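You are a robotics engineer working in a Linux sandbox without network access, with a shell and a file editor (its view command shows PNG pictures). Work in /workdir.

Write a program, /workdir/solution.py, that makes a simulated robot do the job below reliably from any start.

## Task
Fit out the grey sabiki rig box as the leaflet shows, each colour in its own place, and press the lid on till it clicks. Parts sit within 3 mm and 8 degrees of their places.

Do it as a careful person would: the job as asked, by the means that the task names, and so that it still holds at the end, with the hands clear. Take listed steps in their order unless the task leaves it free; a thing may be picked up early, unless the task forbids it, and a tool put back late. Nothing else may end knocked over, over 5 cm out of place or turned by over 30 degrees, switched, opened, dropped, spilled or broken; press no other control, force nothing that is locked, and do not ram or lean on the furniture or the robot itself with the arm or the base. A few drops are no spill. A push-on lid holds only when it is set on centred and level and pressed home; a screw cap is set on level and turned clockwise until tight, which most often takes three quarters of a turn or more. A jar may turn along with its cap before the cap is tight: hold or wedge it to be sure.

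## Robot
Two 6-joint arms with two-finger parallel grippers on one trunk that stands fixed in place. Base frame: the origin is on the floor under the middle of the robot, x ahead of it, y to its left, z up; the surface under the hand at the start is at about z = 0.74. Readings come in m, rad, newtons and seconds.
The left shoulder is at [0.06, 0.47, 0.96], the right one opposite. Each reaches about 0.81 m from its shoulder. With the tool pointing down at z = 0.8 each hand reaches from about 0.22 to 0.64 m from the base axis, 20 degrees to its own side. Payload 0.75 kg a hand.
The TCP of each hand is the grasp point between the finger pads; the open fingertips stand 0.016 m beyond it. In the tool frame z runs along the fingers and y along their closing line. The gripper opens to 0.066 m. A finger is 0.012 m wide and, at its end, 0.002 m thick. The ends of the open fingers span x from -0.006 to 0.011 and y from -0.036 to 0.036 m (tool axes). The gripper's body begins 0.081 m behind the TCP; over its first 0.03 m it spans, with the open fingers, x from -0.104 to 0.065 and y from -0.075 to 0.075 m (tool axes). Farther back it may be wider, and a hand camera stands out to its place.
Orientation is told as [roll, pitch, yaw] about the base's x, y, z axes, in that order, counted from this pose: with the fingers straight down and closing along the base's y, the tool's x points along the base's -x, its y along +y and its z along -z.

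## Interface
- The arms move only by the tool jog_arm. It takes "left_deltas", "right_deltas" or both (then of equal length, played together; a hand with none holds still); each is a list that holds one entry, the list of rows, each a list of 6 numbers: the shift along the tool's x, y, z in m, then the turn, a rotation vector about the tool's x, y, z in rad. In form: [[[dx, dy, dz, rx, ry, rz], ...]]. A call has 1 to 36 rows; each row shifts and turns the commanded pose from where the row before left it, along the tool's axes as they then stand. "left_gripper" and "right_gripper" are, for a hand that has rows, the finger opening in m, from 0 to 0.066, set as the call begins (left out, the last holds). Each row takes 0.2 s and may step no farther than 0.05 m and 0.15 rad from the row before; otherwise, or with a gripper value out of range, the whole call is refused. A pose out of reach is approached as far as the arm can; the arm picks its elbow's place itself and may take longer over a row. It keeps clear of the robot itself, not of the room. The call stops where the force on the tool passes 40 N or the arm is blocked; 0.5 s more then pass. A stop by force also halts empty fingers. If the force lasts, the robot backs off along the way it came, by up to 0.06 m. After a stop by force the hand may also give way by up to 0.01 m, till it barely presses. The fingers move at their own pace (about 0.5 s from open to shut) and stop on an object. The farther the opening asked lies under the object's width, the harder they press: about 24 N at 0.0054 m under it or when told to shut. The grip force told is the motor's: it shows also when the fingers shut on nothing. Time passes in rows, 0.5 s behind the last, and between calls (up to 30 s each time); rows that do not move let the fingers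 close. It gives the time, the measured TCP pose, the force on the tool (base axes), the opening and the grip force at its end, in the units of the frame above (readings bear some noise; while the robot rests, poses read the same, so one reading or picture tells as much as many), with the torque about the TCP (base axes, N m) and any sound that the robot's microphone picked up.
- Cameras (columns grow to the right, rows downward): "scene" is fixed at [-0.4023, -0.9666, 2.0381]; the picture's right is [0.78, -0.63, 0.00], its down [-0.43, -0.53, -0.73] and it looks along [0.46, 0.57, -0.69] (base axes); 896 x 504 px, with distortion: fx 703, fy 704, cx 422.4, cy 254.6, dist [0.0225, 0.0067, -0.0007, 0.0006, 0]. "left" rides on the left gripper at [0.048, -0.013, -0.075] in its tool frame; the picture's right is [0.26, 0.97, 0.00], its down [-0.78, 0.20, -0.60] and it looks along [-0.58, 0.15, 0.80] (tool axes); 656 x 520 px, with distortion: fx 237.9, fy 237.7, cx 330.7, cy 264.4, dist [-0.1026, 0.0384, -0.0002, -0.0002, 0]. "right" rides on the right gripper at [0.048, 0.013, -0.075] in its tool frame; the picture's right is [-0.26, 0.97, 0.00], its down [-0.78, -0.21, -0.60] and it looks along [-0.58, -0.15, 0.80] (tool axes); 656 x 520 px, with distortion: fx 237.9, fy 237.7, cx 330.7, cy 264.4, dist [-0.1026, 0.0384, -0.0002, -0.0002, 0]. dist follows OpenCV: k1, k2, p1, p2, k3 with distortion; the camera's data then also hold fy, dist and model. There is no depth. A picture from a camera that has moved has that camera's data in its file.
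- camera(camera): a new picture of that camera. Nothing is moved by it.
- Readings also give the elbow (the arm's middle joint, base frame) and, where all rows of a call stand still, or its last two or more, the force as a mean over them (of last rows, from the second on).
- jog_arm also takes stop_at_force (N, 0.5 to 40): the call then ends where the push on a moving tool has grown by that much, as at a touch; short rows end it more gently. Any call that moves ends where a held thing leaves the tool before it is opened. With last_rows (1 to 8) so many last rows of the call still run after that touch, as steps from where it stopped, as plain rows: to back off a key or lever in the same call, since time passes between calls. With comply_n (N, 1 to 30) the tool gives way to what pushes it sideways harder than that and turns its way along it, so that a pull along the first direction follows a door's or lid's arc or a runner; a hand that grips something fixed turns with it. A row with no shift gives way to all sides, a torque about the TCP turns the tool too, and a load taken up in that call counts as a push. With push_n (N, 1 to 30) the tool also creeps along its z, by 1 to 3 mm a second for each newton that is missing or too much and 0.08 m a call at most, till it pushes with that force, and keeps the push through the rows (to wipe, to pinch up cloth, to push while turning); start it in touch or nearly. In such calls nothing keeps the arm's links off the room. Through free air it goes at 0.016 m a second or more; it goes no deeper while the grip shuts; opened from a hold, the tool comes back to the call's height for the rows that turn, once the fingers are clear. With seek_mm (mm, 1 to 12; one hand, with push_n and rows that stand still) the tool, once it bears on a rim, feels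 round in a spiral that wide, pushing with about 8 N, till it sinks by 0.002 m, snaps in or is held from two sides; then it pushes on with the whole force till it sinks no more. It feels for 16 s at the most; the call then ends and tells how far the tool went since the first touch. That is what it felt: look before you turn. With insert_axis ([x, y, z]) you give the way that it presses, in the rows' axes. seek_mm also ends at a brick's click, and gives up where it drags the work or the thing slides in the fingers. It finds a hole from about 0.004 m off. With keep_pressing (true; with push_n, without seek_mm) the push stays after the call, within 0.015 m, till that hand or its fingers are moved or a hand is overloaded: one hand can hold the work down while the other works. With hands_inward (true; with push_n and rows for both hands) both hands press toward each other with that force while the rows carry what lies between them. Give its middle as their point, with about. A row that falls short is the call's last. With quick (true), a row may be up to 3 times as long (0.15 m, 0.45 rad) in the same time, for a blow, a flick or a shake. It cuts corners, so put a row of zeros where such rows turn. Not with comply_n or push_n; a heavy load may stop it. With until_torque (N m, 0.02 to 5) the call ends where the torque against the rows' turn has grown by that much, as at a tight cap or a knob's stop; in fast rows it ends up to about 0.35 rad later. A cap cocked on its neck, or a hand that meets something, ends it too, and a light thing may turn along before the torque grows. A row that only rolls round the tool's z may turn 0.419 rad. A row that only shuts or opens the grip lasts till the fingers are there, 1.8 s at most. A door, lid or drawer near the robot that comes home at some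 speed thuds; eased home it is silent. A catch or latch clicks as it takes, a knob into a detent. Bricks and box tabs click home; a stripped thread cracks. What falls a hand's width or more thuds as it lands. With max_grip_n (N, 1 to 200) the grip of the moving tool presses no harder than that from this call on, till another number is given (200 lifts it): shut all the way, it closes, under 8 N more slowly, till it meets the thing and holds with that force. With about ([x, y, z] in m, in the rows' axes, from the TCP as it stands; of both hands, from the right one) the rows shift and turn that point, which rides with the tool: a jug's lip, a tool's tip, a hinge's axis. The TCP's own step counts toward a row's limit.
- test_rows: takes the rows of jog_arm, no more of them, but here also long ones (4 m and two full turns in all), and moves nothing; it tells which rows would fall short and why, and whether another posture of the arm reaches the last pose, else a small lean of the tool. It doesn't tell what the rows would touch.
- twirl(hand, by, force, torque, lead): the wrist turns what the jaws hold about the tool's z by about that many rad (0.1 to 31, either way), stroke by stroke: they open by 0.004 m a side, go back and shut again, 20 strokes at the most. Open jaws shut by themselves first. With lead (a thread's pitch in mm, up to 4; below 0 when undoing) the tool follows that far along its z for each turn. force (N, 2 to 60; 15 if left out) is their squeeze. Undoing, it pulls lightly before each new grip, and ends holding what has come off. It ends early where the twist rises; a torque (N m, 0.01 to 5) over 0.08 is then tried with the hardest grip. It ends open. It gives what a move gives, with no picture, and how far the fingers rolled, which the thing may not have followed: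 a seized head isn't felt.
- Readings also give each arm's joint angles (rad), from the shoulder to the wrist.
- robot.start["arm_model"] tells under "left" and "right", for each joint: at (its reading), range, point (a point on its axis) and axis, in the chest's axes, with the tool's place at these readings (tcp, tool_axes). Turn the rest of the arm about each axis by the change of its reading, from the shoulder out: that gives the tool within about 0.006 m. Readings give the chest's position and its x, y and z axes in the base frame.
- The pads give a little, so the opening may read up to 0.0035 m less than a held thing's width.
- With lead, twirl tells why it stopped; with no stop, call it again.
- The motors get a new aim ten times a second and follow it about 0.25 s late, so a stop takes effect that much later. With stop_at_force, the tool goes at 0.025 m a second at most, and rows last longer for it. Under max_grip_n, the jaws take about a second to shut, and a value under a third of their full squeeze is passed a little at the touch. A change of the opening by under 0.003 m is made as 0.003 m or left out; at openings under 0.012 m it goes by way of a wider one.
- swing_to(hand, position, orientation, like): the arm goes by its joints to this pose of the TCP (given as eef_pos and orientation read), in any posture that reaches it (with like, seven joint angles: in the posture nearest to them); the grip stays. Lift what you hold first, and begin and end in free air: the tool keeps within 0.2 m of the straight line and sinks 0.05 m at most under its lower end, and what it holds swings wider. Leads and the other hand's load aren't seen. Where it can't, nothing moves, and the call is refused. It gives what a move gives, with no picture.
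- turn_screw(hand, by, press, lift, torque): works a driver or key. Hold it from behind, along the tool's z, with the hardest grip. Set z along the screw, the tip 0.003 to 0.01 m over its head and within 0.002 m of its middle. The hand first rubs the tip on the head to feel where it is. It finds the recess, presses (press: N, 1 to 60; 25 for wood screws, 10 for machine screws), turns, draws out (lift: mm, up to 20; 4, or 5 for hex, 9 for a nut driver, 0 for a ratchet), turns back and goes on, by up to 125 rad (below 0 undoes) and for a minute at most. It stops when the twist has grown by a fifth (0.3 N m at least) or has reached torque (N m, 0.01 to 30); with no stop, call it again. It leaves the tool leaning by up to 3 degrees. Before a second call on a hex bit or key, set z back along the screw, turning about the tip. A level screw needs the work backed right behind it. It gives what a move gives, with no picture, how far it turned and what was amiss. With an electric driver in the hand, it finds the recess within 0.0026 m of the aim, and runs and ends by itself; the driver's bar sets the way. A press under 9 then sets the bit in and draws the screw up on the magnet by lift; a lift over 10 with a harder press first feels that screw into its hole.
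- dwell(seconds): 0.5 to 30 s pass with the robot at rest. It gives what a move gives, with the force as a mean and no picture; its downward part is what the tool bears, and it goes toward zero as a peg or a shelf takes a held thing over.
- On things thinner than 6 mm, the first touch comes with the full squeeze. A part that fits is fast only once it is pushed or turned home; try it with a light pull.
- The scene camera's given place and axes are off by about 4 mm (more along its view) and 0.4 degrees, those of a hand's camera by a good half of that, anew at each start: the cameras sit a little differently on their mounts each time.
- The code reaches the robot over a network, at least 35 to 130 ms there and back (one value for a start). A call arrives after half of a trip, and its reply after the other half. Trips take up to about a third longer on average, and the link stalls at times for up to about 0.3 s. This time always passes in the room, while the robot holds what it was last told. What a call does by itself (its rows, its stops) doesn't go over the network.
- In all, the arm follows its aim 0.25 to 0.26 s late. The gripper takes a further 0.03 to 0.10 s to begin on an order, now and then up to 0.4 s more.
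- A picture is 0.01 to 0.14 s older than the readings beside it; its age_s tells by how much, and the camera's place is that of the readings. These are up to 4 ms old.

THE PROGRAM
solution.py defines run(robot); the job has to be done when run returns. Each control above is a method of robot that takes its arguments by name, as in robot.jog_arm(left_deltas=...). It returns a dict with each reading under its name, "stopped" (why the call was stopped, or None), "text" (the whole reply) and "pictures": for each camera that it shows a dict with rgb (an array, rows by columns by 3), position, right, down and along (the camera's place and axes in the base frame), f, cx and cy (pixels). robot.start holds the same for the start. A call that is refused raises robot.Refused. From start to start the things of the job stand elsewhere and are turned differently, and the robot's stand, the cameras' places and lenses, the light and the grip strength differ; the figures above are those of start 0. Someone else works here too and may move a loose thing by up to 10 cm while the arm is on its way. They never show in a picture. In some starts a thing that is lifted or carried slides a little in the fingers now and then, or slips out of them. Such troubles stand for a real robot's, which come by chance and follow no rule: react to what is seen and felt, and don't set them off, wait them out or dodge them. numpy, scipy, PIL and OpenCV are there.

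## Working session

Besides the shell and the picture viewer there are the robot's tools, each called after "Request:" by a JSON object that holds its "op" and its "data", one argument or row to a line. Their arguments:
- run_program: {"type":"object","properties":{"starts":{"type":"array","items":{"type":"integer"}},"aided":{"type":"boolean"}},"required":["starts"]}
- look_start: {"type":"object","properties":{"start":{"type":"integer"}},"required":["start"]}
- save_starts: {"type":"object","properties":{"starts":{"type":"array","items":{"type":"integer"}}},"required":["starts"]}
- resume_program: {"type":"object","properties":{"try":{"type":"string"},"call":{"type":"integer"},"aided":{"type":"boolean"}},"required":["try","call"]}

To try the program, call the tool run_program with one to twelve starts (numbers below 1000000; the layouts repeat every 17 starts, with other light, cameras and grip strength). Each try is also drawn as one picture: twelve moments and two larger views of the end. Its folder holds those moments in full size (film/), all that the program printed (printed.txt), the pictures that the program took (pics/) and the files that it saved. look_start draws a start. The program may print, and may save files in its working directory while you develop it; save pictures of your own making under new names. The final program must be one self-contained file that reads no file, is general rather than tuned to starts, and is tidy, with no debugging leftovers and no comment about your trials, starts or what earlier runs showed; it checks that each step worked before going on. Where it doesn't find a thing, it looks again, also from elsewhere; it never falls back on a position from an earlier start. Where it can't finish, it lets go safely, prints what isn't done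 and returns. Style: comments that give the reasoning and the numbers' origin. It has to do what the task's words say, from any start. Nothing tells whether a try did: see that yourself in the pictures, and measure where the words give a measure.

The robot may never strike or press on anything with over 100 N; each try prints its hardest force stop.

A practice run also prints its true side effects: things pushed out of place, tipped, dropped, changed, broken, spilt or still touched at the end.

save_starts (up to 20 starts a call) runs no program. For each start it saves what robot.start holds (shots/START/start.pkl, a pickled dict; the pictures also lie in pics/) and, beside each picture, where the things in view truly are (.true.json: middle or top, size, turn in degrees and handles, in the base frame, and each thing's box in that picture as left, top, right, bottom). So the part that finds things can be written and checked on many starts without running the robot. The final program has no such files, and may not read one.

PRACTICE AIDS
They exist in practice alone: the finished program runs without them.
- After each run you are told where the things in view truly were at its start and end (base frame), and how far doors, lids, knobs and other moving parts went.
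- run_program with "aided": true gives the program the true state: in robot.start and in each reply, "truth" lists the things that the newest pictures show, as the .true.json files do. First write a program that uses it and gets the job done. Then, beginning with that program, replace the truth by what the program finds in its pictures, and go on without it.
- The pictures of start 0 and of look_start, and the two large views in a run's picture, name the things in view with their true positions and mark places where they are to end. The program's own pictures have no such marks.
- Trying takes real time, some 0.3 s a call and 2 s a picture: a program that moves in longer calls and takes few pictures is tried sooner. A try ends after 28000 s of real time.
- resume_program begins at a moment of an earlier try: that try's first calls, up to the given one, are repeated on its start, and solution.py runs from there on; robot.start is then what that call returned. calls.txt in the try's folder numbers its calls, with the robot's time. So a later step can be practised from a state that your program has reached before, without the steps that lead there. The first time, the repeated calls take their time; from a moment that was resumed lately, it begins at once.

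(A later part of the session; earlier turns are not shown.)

View /workdir/tmp/m_scene0.png

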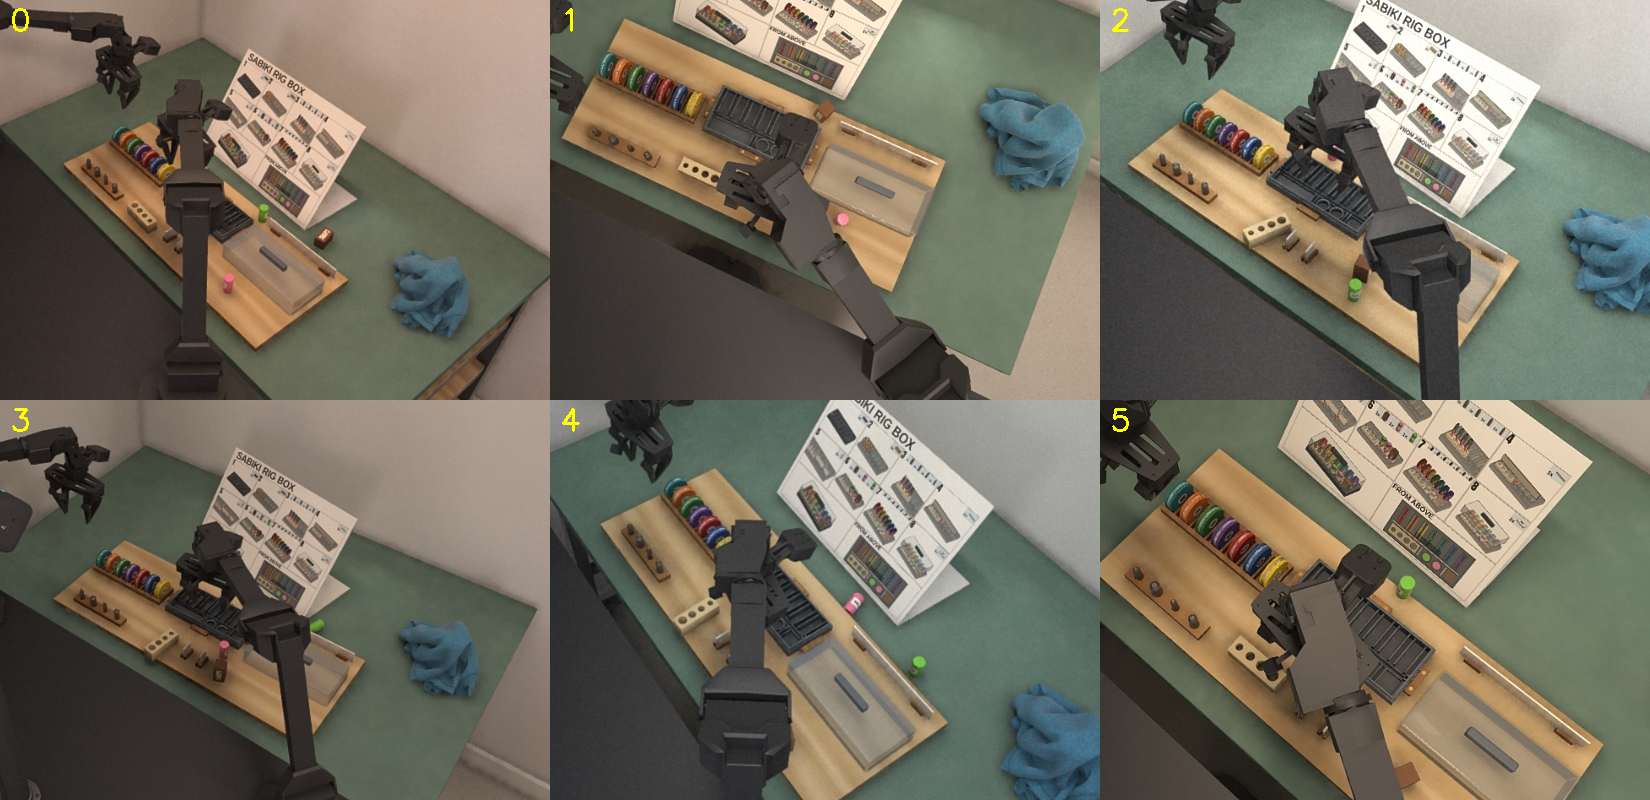

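View /workdir/tmp/m_right0.png

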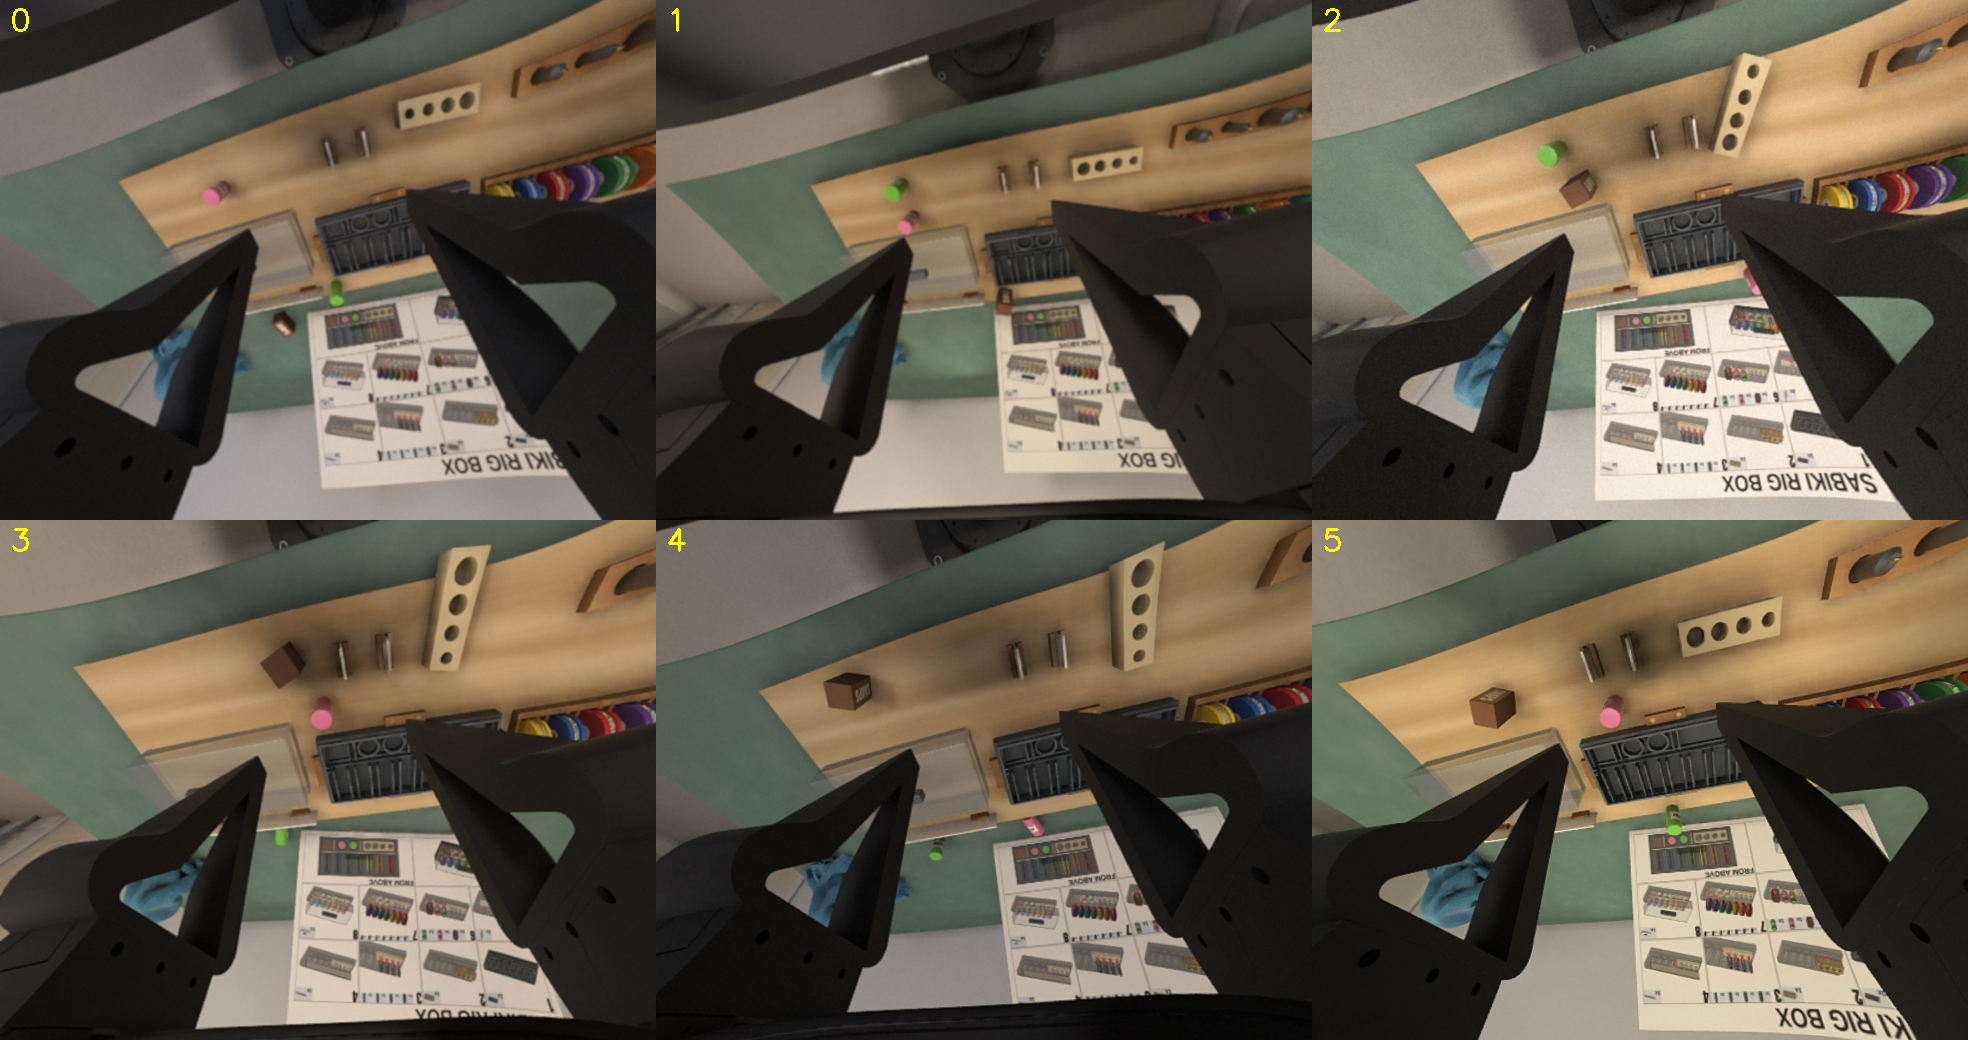

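```bash
cd /workdir; cat > tmp/tab.py <<'E'
import json,collections,pickle
T=collections.defaultdict(list)
for s in range(17):
    seen={}
    for c in ['scene','right','left']:
        for t in json.load(open(f'shots/{s}/pics/000_{c}.true.json'))['things']:
            seen[(t['name'],tuple(t['centre']))]=t
    for t in seen.values(): T[t['name']].append((s,t))
for n,l in T.items():
    print(n,l[0][1]['size'])
    for s,t in l: print('   ',s,t['centre'],t['yaw'],t['tilt'],t['foot_top_z'][0],{k:v for k,v in t.items() if k not in('name','centre','yaw','tilt','foot_top_z','size','box')} or '')
for s in range(17):
    d=pickle.load(open(f'shots/{s}/start.pkl','rb'))
    print(s,d['left_eef_pos'],d['right_eef_pos'],d['chest position'],d['chest axes'][0],d['pictures']['scene']['position'],d['pictures']['scene']['f'],d['pictures']['right']['f'],d['pictures']['left']['f'])
E
python3 tmp/tab.py | grep -v -A0 XXXX | awk '/winder/{w=1} /^[a-z]/&&!/winder/{w=0} {if(!w||/^[a-z]/||$1<3)print}'
```

```text
sinker rack [0.092, 0.03, 0.03]
    0 [0.323, 0.031, 0.773] 87.0 0 0.758 
    1 [0.34, 0.135, 0.773] -90.0 0 0.758 
    2 [0.328, 0.04, 0.773] -24.0 0 0.758 
    3 [0.318, 0.052, 0.773] 171.0 0 0.758 
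    4 [0.327, 0.063, 0.773] -177.0 0 0.758 
    5 [0.34, 0.085, 0.773] -90.0 0 0.758 
    6 [0.351, 0.075, 0.773] -95.0 0 0.758 
    7 [0.388, 0.02, 0.773] 92.0 0 0.758 
    8 [0.34, 0.135, 0.773] -90.0 0 0.758 
    9 [0.38, 0.062, 0.773] -78.0 0 0.758 
    10 [0.322, 0.134, 0.773] 46.0 0 0.758 
    11 [0.319, 0.053, 0.773] 6.0 0 0.758 
    12 [0.381, 0.059, 0.773] -68.0 0 0.758 
    13 [0.34, 0.085, 0.773] -90.0 0 0.758 
    14 [0.34, 0.085, 0.773] -90.0 0 0.758 
    15 [0.39, 0.135, 0.773] -90.0 0 0.758 
    16 [0.34, 0.085, 0.773] -90.0 0 0.758 
thinnest pencil sinker [0.01, 0.01, 0.043]
    0 [0.325, 0.19, 0.783] -90.0 0 0.761 
    1 [0.325, 0.29, 0.783] -90.0 0 0.761 
    2 [0.325, 0.24, 0.783] -90.0 0 0.761 
    3 [0.325, 0.24, 0.783] -90.0 0 0.761 
    4 [0.325, 0.24, 0.783] -90.0 0 0.761 
    5 [0.325, 0.24, 0.783] -90.0 0 0.761 
    6 [0.325, 0.24, 0.783] -90.0 0 0.761 
    7 [0.325, 0.24, 0.783] -90.0 0 0.761 
    8 [0.325, 0.29, 0.783] -90.0 0 0.761 
    9 [0.325, 0.24, 0.783] -90.0 0 0.761 
    10 [0.325, 0.29, 0.783] -90.0 0 0.761 
    11 [0.325, 0.24, 0.783] -90.0 0 0.761 
    12 [0.325, 0.24, 0.783] -90.0 0 0.761 
    13 [0.325, 0.24, 0.783] -90.0 0 0.761 
    14 [0.325, 0.24, 0.783] -90.0 0 0.761 
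    15 [0.375, 0.29, 0.783] -90.0 0 0.761 
    16 [0.325, 0.24, 0.783] -90.0 0 0.761 
thin pencil sinker [0.012, 0.012, 0.043]
    0 [0.325, 0.27, 0.783] -90.0 0 0.761 
    1 [0.325, 0.37, 0.783] -90.0 0 0.761 
    2 [0.325, 0.32, 0.783] -90.0 0 0.761 
    3 [0.325, 0.32, 0.783] -90.0 0 0.761 
    4 [0.325, 0.32, 0.783] -90.0 0 0.761 
    5 [0.325, 0.32, 0.783] -90.0 0 0.761 
    6 [0.325, 0.32, 0.783] -90.0 0 0.761 
    7 [0.325, 0.32, 0.783] -90.0 0 0.761 
    8 [0.325, 0.37, 0.783] -90.0 0 0.761 
    9 [0.325, 0.32, 0.783] -90.0 0 0.761 
    10 [0.325, 0.37, 0.783] -90.0 0 0.761 
    11 [0.325, 0.32, 0.783] -90.0 0 0.761 
    12 [0.325, 0.32, 0.783] -90.0 0 0.761 
    13 [0.325, 0.32, 0.783] -90.0 0 0.761 
    14 [0.325, 0.32, 0.783] -90.0 0 0.761 
    15 [0.375, 0.37, 0.783] -90.0 0 0.761 
    16 [0.325, 0.32, 0.783] -90.0 0 0.761 
thick pencil sinker [0.014, 0.014, 0.043]
    0 [0.325, 0.15, 0.783] -90.0 0 0.761 
    1 [0.325, 0.25, 0.783] -90.0 0 0.761 
    2 [0.325, 0.2, 0.783] -90.0 0 0.761 
    3 [0.325, 0.2, 0.783] -90.0 0 0.761 
    4 [0.325, 0.2, 0.783] -90.0 0 0.761 
    5 [0.325, 0.2, 0.783] -90.0 0 0.761 
    6 [0.325, 0.2, 0.783] -90.0 0 0.761 
    7 [0.325, 0.2, 0.783] -90.0 0 0.761 
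    8 [0.325, 0.25, 0.783] -90.0 0 0.761 
    9 [0.325, 0.2, 0.783] -90.0 0 0.761 
    10 [0.325, 0.25, 0.783] -90.0 0 0.761 
    11 [0.325, 0.2, 0.783] -90.0 0 0.761 
    12 [0.325, 0.2, 0.783] -90.0 0 0.761 
    13 [0.325, 0.2, 0.783] -90.0 0 0.761 
    14 [0.325, 0.2, 0.783] -90.0 0 0.761 
    15 [0.375, 0.25, 0.783] -90.0 0 0.761 
    16 [0.325, 0.2, 0.783] -90.0 0 0.761 
thickest pencil sinker [0.016, 0.016, 0.043]
    0 [0.325, 0.23, 0.783] -90.0 0 0.761 
    1 [0.325, 0.33, 0.783] -90.0 0 0.761 
    2 [0.325, 0.28, 0.783] -90.0 0 0.761 
    3 [0.325, 0.28, 0.783] -90.0 0 0.761 
    4 [0.325, 0.28, 0.783] -90.0 0 0.761 
    5 [0.325, 0.28, 0.783] -90.0 0 0.761 
    6 [0.325, 0.28, 0.783] -90.0 0 0.761 
    7 [0.325, 0.28, 0.783] -90.0 0 0.761 
    8 [0.325, 0.33, 0.783] -90.0 0 0.761 
    9 [0.325, 0.28, 0.783] -90.0 0 0.761 
    10 [0.325, 0.33, 0.783] -90.0 0 0.761 
    11 [0.325, 0.28, 0.783] -90.0 0 0.761 
    12 [0.325, 0.28, 0.783] -90.0 0 0.761 
    13 [0.325, 0.28, 0.783] -90.0 0 0.761 
    14 [0.325, 0.28, 0.783] -90.0 0 0.761 
    15 [0.375, 0.33, 0.783] -90.0 0 0.761 
    16 [0.325, 0.28, 0.783] -90.0 0 0.761 
long divider [0.215, 0.003, 0.032]
    0 [0.56, -0.29, 0.774] -90.0 0 0.758 
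    1 [0.56, -0.19, 0.774] -90.0 0 0.758 
    2 [0.56, -0.24, 0.774] -90.0 0 0.758 
    3 [0.56, -0.24, 0.774] -90.0 0 0.758 
    4 [0.56, -0.24, 0.774] -90.0 0 0.758 
    5 [0.56, -0.24, 0.774] -90.0 0 0.758 
    6 [0.56, -0.24, 0.774] -90.0 0 0.758 
    7 [0.56, -0.24, 0.774] -90.0 0 0.758 
    8 [0.56, -0.19, 0.774] -90.0 0 0.758 
    9 [0.56, -0.24, 0.774] -90.0 0 0.758 
    10 [0.56, -0.19, 0.774] -90.0 0 0.758 
    11 [0.56, -0.24, 0.774] -90.0 0 0.758 
    12 [0.56, -0.24, 0.774] -90.0 0 0.758 
    13 [0.56, -0.24, 0.774] -90.0 0 0.758 
    14 [0.56, -0.24, 0.774] -90.0 0 0.758 
    15 [0.61, -0.19, 0.774] -90.0 0 0.758 
    16 [0.56, -0.24, 0.774] -90.0 0 0.758 
short divider [0.003, 0.03, 0.034]
    0 [0.34, -0.06, 0.775] -90.0 0 0.758 
    0 [0.34, -0.105, 0.775] -90.0 0 0.758 
    1 [0.34, 0.04, 0.775] -90.0 0 0.758 
    1 [0.34, -0.005, 0.775] -90.0 0 0.758 
    2 [0.34, -0.01, 0.775] -90.0 0 0.758 
    2 [0.34, -0.055, 0.775] -90.0 0 0.758 
    3 [0.34, -0.01, 0.775] -90.0 0 0.758 
    3 [0.34, -0.055, 0.775] -90.0 0 0.758 
    4 [0.34, -0.01, 0.775] -90.0 0 0.758 
    4 [0.34, -0.055, 0.775] -90.0 0 0.758 
    5 [0.34, -0.01, 0.775] -90.0 0 0.758 
    5 [0.34, -0.055, 0.775] -90.0 0 0.758 
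    6 [0.34, -0.01, 0.775] -90.0 0 0.758 
    6 [0.34, -0.055, 0.775] -90.0 0 0.758 
    7 [0.34, -0.01, 0.775] -90.0 0 0.758 
    7 [0.34, -0.055, 0.775] -90.0 0 0.758 
    8 [0.34, 0.04, 0.775] -90.0 0 0.758 
    8 [0.34, -0.005, 0.775] -90.0 0 0.758 
    9 [0.34, -0.01, 0.775] -90.0 0 0.758 
    9 [0.34, -0.055, 0.775] -90.0 0 0.758 
    10 [0.34, 0.04, 0.775] -90.0 0 0.758 
    10 [0.34, -0.005, 0.775] -90.0 0 0.758 
    11 [0.34, -0.01, 0.775] -90.0 0 0.758 
    11 [0.34, -0.055, 0.775] -90.0 0 0.758 
    12 [0.34, -0.01, 0.775] -90.0 0 0.758 
    12 [0.34, -0.055, 0.775] -90.0 0 0.758 
    13 [0.34, -0.01, 0.775] -90.0 0 0.758 
    13 [0.34, -0.055, 0.775] -90.0 0 0.758 
    14 [0.34, -0.01, 0.775] -90.0 0 0.758 
    14 [0.34, -0.055, 0.775] -90.0 0 0.758 
    15 [0.39, 0.04, 0.775] -90.0 0 0.758 
    15 [0.39, -0.005, 0.775] -90.0 0 0.758 
    16 [0.34, -0.01, 0.775] -90.0 0 0.758 
    16 [0.34, -0.055, 0.775] -90.0 0 0.758 
green bead tube [0.022, 0.022, 0.047]
    0 [0.562, -0.157, 0.781] 79.0 0 0.758 
    1 [0.318, -0.162, 0.781] -38.0 0 0.758 
    2 [0.32, -0.171, 0.781] 0.0 0 0.758 
    3 [0.615, -0.215, 0.751] 71.0 90 0.739 
    4 [0.611, -0.258, 0.763] -140.0 0 0.74 
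    5 [0.58, -0.009, 0.781] -176.0 0 0.758 
    6 [0.606, -0.225, 0.763] 88.0 0 0.74 
    7 [0.317, -0.097, 0.781] -87.0 0 0.758 
    8 [0.324, -0.128, 0.781] 10.0 0 0.758 
    9 [0.35, -0.153, 0.781] 69.0 0 0.758 
    10 [0.602, -0.208, 0.763] 2.0 0 0.74 
    11 [0.335, -0.19, 0.781] -90.0 0 0.758 
    12 [0.353, -0.224, 0.781] 72.0 0 0.758 
    13 [0.364, -0.159, 0.781] 25.0 0 0.758 
    14 [0.335, -0.133, 0.781] 31.0 0 0.758 
    15 [0.419, -0.093, 0.781] -19.0 0 0.758 
    16 [0.615, -0.144, 0.751] 100.0 90 0.736 
pink bead tube [0.022, 0.022, 0.047]
    0 [0.343, -0.268, 0.781] -171.0 0 0.758 
    1 [0.372, -0.164, 0.781] -87.0 0 0.758 
    2 [0.573, 0.06, 0.781] 85.0 0 0.758 
    3 [0.388, -0.086, 0.781] 53.0 0 0.758 
    4 [0.61, -0.077, 0.751] -72.0 90 0.738 
    5 [0.392, -0.046, 0.781] -4.0 0 0.758 
    6 [0.358, -0.081, 0.781] 178.0 0 0.758 
    7 [0.357, -0.115, 0.781] -143.0 0 0.758 
    8 [0.564, 0.101, 0.781] 34.0 0 0.758 
    9 [0.376, -0.22, 0.781] 177.0 0 0.758 
    10 [0.395, 0.009, 0.781] 103.0 0 0.758 
    11 [0.352, -0.087, 0.781] -23.0 0 0.758 
    12 [0.372, -0.124, 0.781] -136.0 0 0.758 
    13 [0.388, 0.063, 0.781] -6.0 0 0.758 
    14 [0.384, 0.087, 0.781] 61.0 0 0.758 
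    15 [0.447, 0.073, 0.781] 91.0 0 0.758 
    16 [0.358, -0.108, 0.781] 129.0 0 0.758 
snap carton [0.027, 0.029, 0.048]
    0 [0.64, -0.294, 0.754] 102.0 90 0.74 
    1 [0.567, -0.044, 0.782] -113.0 0 0.758 
    2 [0.368, -0.157, 0.782] 12.0 0 0.758 
    3 [0.33, -0.114, 0.782] -69.0 0 0.758 
    4 [0.316, -0.241, 0.782] -24.0 0 0.758 
    5 [0.353, -0.179, 0.782] -116.0 0 0.758 
    6 [0.368, -0.203, 0.782] -64.0 0 0.758 
    7 [0.351, -0.248, 0.782] -155.0 0 0.758 
    8 [0.331, -0.083, 0.782] -105.0 0 0.758 
    9 [0.385, -0.03, 0.782] -2.0 0 0.758 
    10 [0.343, -0.116, 0.782] 159.0 0 0.758 
    11 [0.352, -0.253, 0.782] -58.0 0 0.758 
    12 [0.567, -0.047, 0.782] -13.0 0 0.758 
    13 [0.365, -0.268, 0.782] 59.0 0 0.758 
    14 [0.341, -0.087, 0.782] 94.0 0 0.758 
    15 [0.418, -0.145, 0.782] -167.0 0 0.758 
    16 [0.356, -0.222, 0.782] -123.0 0 0.758 
red rig winder [0.053, 0.053, 0.015]
    0 [0.465, 0.179, 0.784] 0.0 90 0.758 
    1 [0.465, 0.279, 0.784] 0.0 90 0.758 
    2 [0.465, 0.229, 0.784] 0.0 90 0.758 
orange rig winder [0.053, 0.053, 0.015]
    0 [0.465, 0.281, 0.784] 0.0 90 0.758 
    1 [0.465, 0.381, 0.784] 0.0 90 0.758 
    2 [0.465, 0.331, 0.784] 0.0 90 0.758 
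yellow rig winder [0.053, 0.053, 0.015]
    0 [0.465, 0.111, 0.784] 0.0 90 0.758 
    1 [0.465, 0.211, 0.784] 0.0 90 0.758 
    2 [0.465, 0.161, 0.784] 0.0 90 0.758 
green rig winder [0.053, 0.053, 0.015]
    0 [0.465, 0.247, 0.784] 0.0 90 0.758 
    1 [0.465, 0.347, 0.784] 0.0 90 0.758 
    2 [0.465, 0.297, 0.784] 0.0 90 0.758 
teal rig winder [0.053, 0.053, 0.015]
    0 [0.465, 0.315, 0.784] 0.0 90 0.758 
    1 [0.465, 0.415, 0.784] 0.0 90 0.758 
    2 [0.465, 0.365, 0.784] 0.0 90 0.758 
0 [0.3917, 0.214, 1.0076] [0.337, -0.1017, 1.0258] [0.0, 0.0003, 0.9599] [1.0, 0.0004, 0.0] [-0.4023 -0.9666  2.0381] 703.0 237.9 237.9
1 [0.3195, 0.3803, 1.0182] [0.2885, -0.002, 1.0425] [0.0001, 0.0001, 0.9601] [1.0, 0.0, 0.0] [0.1908 0.0134 1.8212] 509.8 237.9 237.9
2 [0.4266, 0.2878, 0.9914] [0.3454, -0.0676, 1.0013] [0.0001, -0.0001, 0.96] [1.0, 0.0, 0.0] [-0.2821 -0.4768  1.8793] 703.0 237.9 237.9
```

Request:
{"op": "look_start", "data": {
  "start": 1
}}

```text
t: 0.0
left_eef_pos: [0.3195, 0.3803, 1.0182]
left_orientation: [0.002, 0.014, -0.002]
left_force: [0.2, 0.6, 0.6]
left_moment: [-0.01, 0.0, 0.01]
left_finger_gap: 0.0659
left_finger_force: 0.0
left_joint angles: [0.332, -0.258, 0.0, 1.986, 0.002, 1.426, 0.328]
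left_elbow: [0.0418, 0.4759, 1.265]
right_eef_pos: [0.2885, -0.002, 1.0425]
right_orientation: [-0.016, 0.009, 0.003]
right_force: [0.2, -0.5, -0.2]
right_moment: [-0.02, 0.05, -0.03]
right_finger_gap: 0.0659
right_finger_force: 0.0
right_joint angles: [1.117, 0.698, 0.0, 0.564, 0.002, 1.897, 1.112]
right_elbow: [0.165, -0.256, 1.151]
chest position: [0.0001, 0.0001, 0.9601]
chest axes: [[1.0, 0.0, 0.0], [0.0, 1.0, 0.0], [0.0, 0.0, 1.0]]
pictures: runs/002_start1/pics/000_scene.png, runs/002_start1/pics/000_right.png, runs/002_start1/pics/000_left.png
```

```bash
cd /workdir; python3 tmp/tab.py | tail -17; python3 tmp/tab.py | grep -A3 -E "blue|purple|lid|box"; python3 -c "
import pickle,cv2
d=pickle.load(open('shots/5/start.pkl','rb'))
im=d['pictures']['scene']['rgb'][:,:,::-1]
cv2.imwrite('tmp/a.png',cv2.resize(im[0:300,380:780],None,fx=4,fy=4,interpolation=cv2.INTER_CUBIC))
"
```

```text
0 [0.3917, 0.214, 1.0076] [0.337, -0.1017, 1.0258] [0.0, 0.0003, 0.9599] [1.0, 0.0004, 0.0] [-0.4023 -0.9666  2.0381] 703.0 237.9 237.9
1 [0.3195, 0.3803, 1.0182] [0.2885, -0.002, 1.0425] [0.0001, 0.0001, 0.9601] [1.0, 0.0, 0.0] [0.1908 0.0134 1.8212] 509.8 237.9 237.9
2 [0.4266, 0.2878, 0.9914] [0.3454, -0.0676, 1.0013] [0.0001, -0.0001, 0.96] [1.0, 0.0, 0.0] [-0.2821 -0.4768  1.8793] 703.0 237.9 237.9
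3 [0.3376, 0.3131, 1.0523] [0.3457, -0.0647, 0.9689] [0.0, -0.0001, 0.9601] [1.0, 0.0, 0.0] [-0.585  -0.6565  2.0856] 703.0 237.9 237.9
4 [0.34, 0.2432, 1.0313] [0.3403, -0.0904, 0.97] [-0.0001, 0.0001, 0.96] [1.0, 0.0, 0.0] [-0.0315 -0.59    1.9293] 703.0 237.9 237.9
5 [0.3762, 0.3165, 1.0217] [0.3523, 0.0014, 0.968] [0.0001, -0.0, 0.9599] [1.0, 0.0, 0.0] [ 0.1556 -0.1136  1.7949] 703.0 237.9 237.9
6 [0.3314, 0.2545, 1.0757] [0.3436, -0.0746, 0.969] [0.0001, 0.0001, 0.9601] [1.0, 0.0, 0.0] [ 0.212  -0.1163  1.7965] 703.0 237.9 237.9
7 [0.4317, 0.3018, 1.0394] [0.3511, -0.0313, 0.9912] [0.0001, -0.0, 0.9599] [1.0, 0.0, 0.0] [-0.4202 -0.9886  1.9895] 703.0 237.9 237.9
8 [0.3983, 0.3444, 1.0663] [0.2884, -0.0148, 1.0519] [0.0001, 0.0002, 0.96] [1.0, 0.0, 0.0] [ 0.1472 -0.6414  1.4464] 622.5 237.9 237.9
9 [0.3263, 0.2618, 1.0691] [0.3523, -0.0066, 0.9689] [-0.0001, -0.0002, 0.96] [1.0, 0.0004, 0.0] [ 0.0585 -0.1624  2.1329] 703.0 237.9 237.9
10 [0.3086, 0.3333, 1.0176] [0.3489, -0.0485, 1.0067] [-0.0001, -0.0001, 0.9599] [1.0, 0.0, 0.0] [-0.0728 -0.1249  2.0739] 703.0 237.9 237.9
11 [0.3363, 0.2487, 1.0851] [0.348, -0.0538, 0.969] [0.0001, 0.0001, 0.9601] [1.0, 0.0, 0.0] [-0.3208 -0.729   2.2476] 703.0 237.9 237.9
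12 [0.3827, 0.3658, 0.9959] [0.2856, -0.0377, 1.0571] [0.0, 0.0, 0.9599] [1.0, 0.0, 0.0] [ 0.1765 -0.6458  1.5123] 585.9 237.9 237.9
13 [0.4184, 0.2882, 1.0111] [0.351, -0.0294, 0.9984] [0.0001, -0.0, 0.9599] [1.0, 0.0, 0.0] [-0.2893 -0.6055  1.8032] 703.0 237.9 237.9
14 [0.3136, 0.3293, 1.0965] [0.2866, -0.0286, 1.0435] [-0.0001, -0.0001, 0.96] [1.0, 0.0, 0.0] [ 0.0376 -0.0592  1.7593] 599.9 237.9 237.9
15 [0.3526, 0.3072, 1.0004] [0.3505, -0.0314, 0.9689] [-0.0001, -0.0, 0.96] [1.0, 0.0004, 0.0] [ 0.0399 -0.303   1.6566] 703.0 237.9 237.9
16 [0.3155, 0.2743, 1.0679] [0.3472, -0.0574, 1.0223] [0.0002, 0.0, 0.9599] [1.0, 0.0, 0.0] [0.1283 0.0112 1.7829] 651.8 237.9 237.9
```

View /workdir/tmp/a.png

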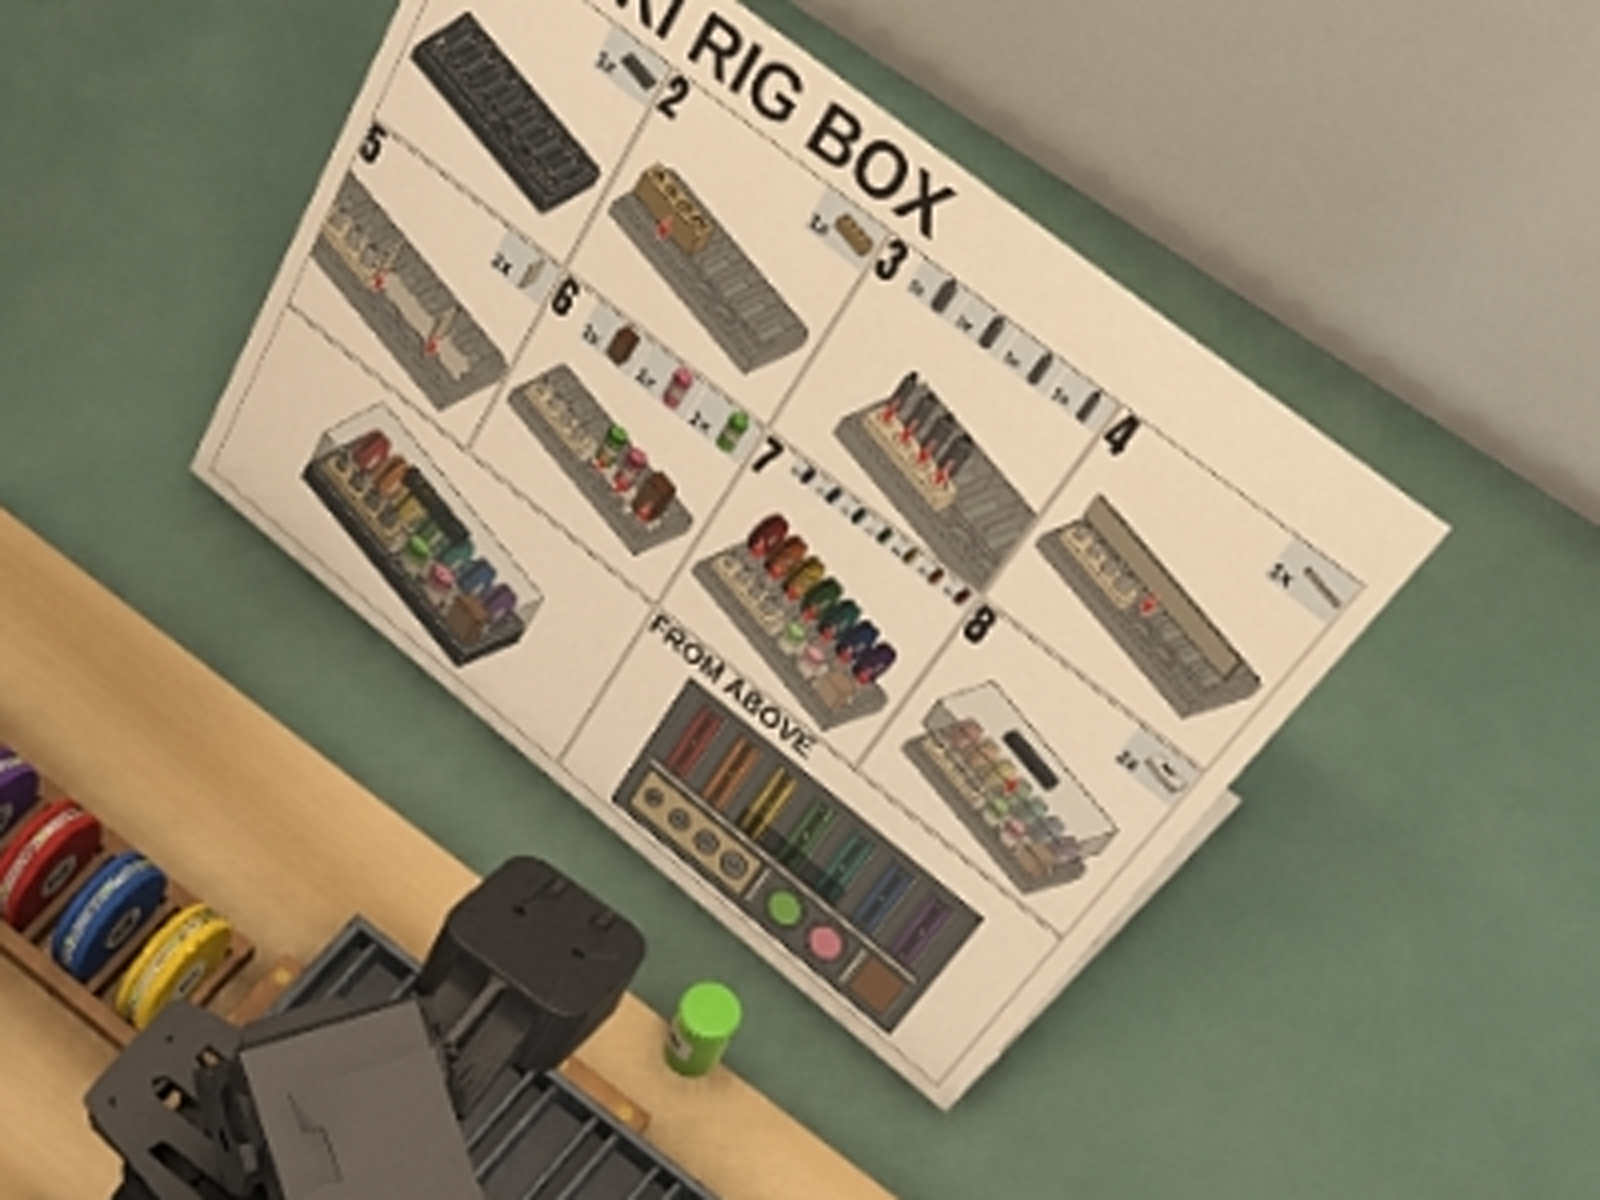

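View /workdir/runs/002_start1/pics/000_scene.png

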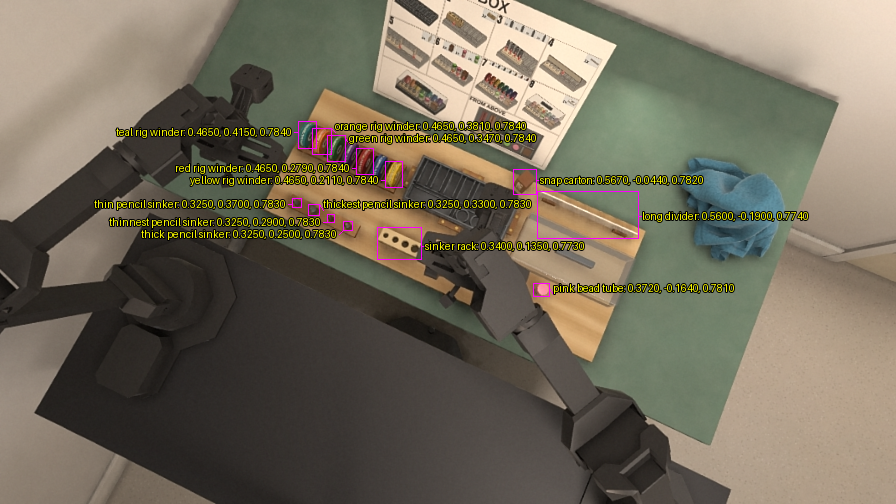

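View /workdir/tmp/m_scene1.png

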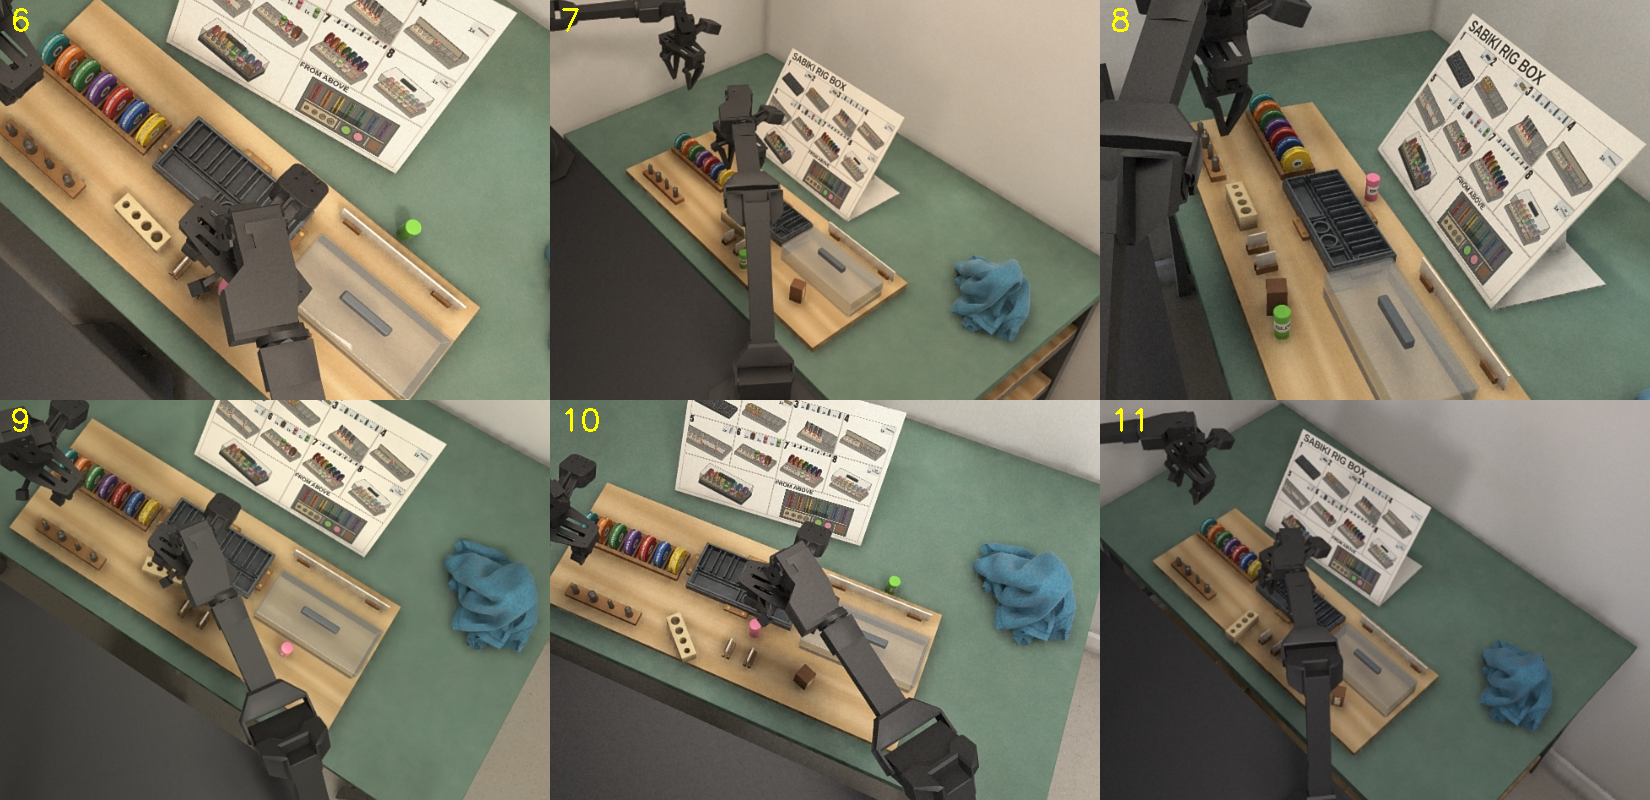

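View /workdir/tmp/m_scene2.png

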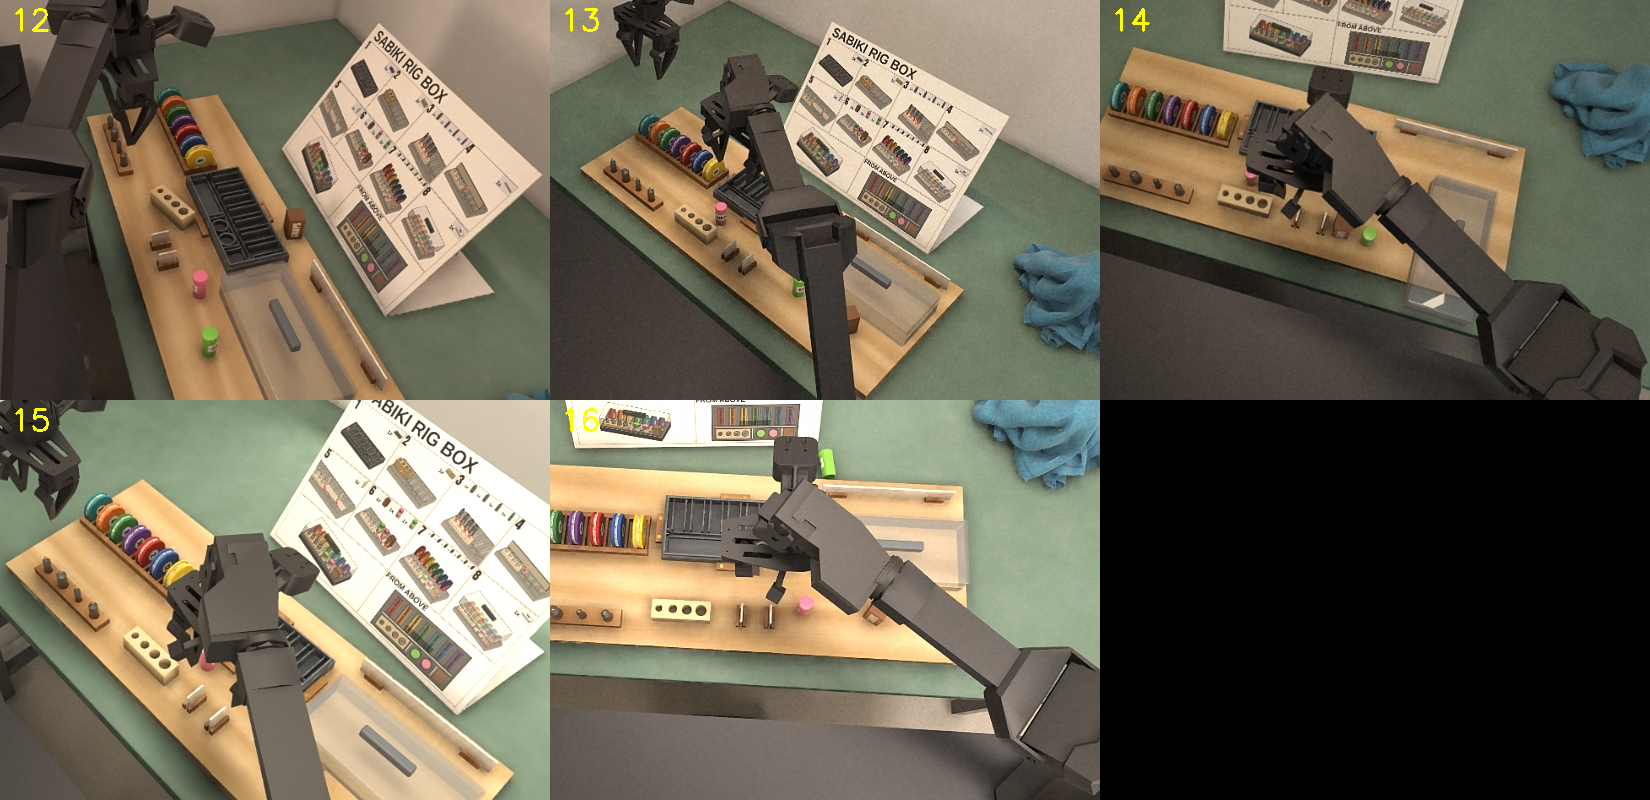

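```bash
cd /workdir; cat > solution.py <<'E'
import numpy as np, pickle, time
from scipy.spatial.transform import Rotation as Rot
R0=np.diag([-1.,1,-1])
def rpy(o): return Rot.from_euler('xyz',o).as_matrix()@R0
LOG=[]
class Arm:
    def __init__(s,robot,h):
        s.r=robot;s.h=h;s.p=np.array(robot.start[h+'_eef_pos']);s.R=rpy(robot.start[h+'_orientation'])
    def go(s,p,o,step=0.03,**kw):
        R=rpy(o);p=np.array(p,float)
        rv=Rot.from_matrix(s.R.T@R).as_rotvec()
        n=int(max(1,np.ceil(np.linalg.norm(p-s.p)/step),np.ceil(np.linalg.norm(rv)/0.12)))
        rows=[];Rc=s.R
        for i in range(n):
            rows.append(list(Rc.T@(p-s.p)/n)+list(rv/n));Rc=Rc@Rot.from_rotvec(rv/n).as_matrix()
        rows+=[[0]*6]*2
        t=time.time()
        r=s.r.jog_arm(**{s.h+'_deltas':[rows]},**kw)
        s.p,s.R=p,R
        print(s.h,'cmd',p,o,'->',r[s.h+'_eef_pos'],r[s.h+'_orientation'],r[s.h+'_force'],r['stopped'],r['t'],list(r['pictures']),round(time.time()-t,2))
        LOG.append(r)
        return r
def run(robot):
    print([x for x in dir(robot) if not x.startswith('_')])
    print(robot.start.get('truth'))
    L,R=Arm(robot,'left'),Arm(robot,'right')
    r=L.go([0.35,0.35,1.0],[0,0,0])
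    print(r['text']); print(r.keys()); print(r.get('truth'))
    R.go([0.40,-0.05,0.92],[0,0,0])
    R.go([0.45,0.0,0.86],[0,0,0])
    R.go([0.48,0.0,0.83],[0,0,0])
    R.go([0.48,-0.07,0.83],[0,0,0])
    R.go([0.48,0.05,0.83],[0,0,0])
    R.go([0.45,-0.02,0.9],[0,0,0])
    R.go([0.52,-0.05,0.88],[0,-0.4,0])
    R.go([0.52,-0.05,0.95],[0,-0.4,0])
    R.go([0.52,0.04,0.95],[0,-0.4,0])
    R.go([0.40,-0.2,0.92],[0,0,0])
    R.go([0.52,-0.24,0.88],[0,0,0])
    R.go([0.38,-0.04,0.86],[0,0,0])
    R.go([0.30,-0.35,0.95],[0,0,0])
    r=robot.camera(camera='scene');LOG.append(r);print(r['text'])
    L.go([0.36,0.28,0.86],[0,0,0])
    L.go([0.48,0.26,0.87],[0,0,0])
    L.go([0.48,0.05,0.85],[0,0,0])
    pickle.dump(LOG,open('log.pkl','wb'))
E
```

```text
(no output)
```

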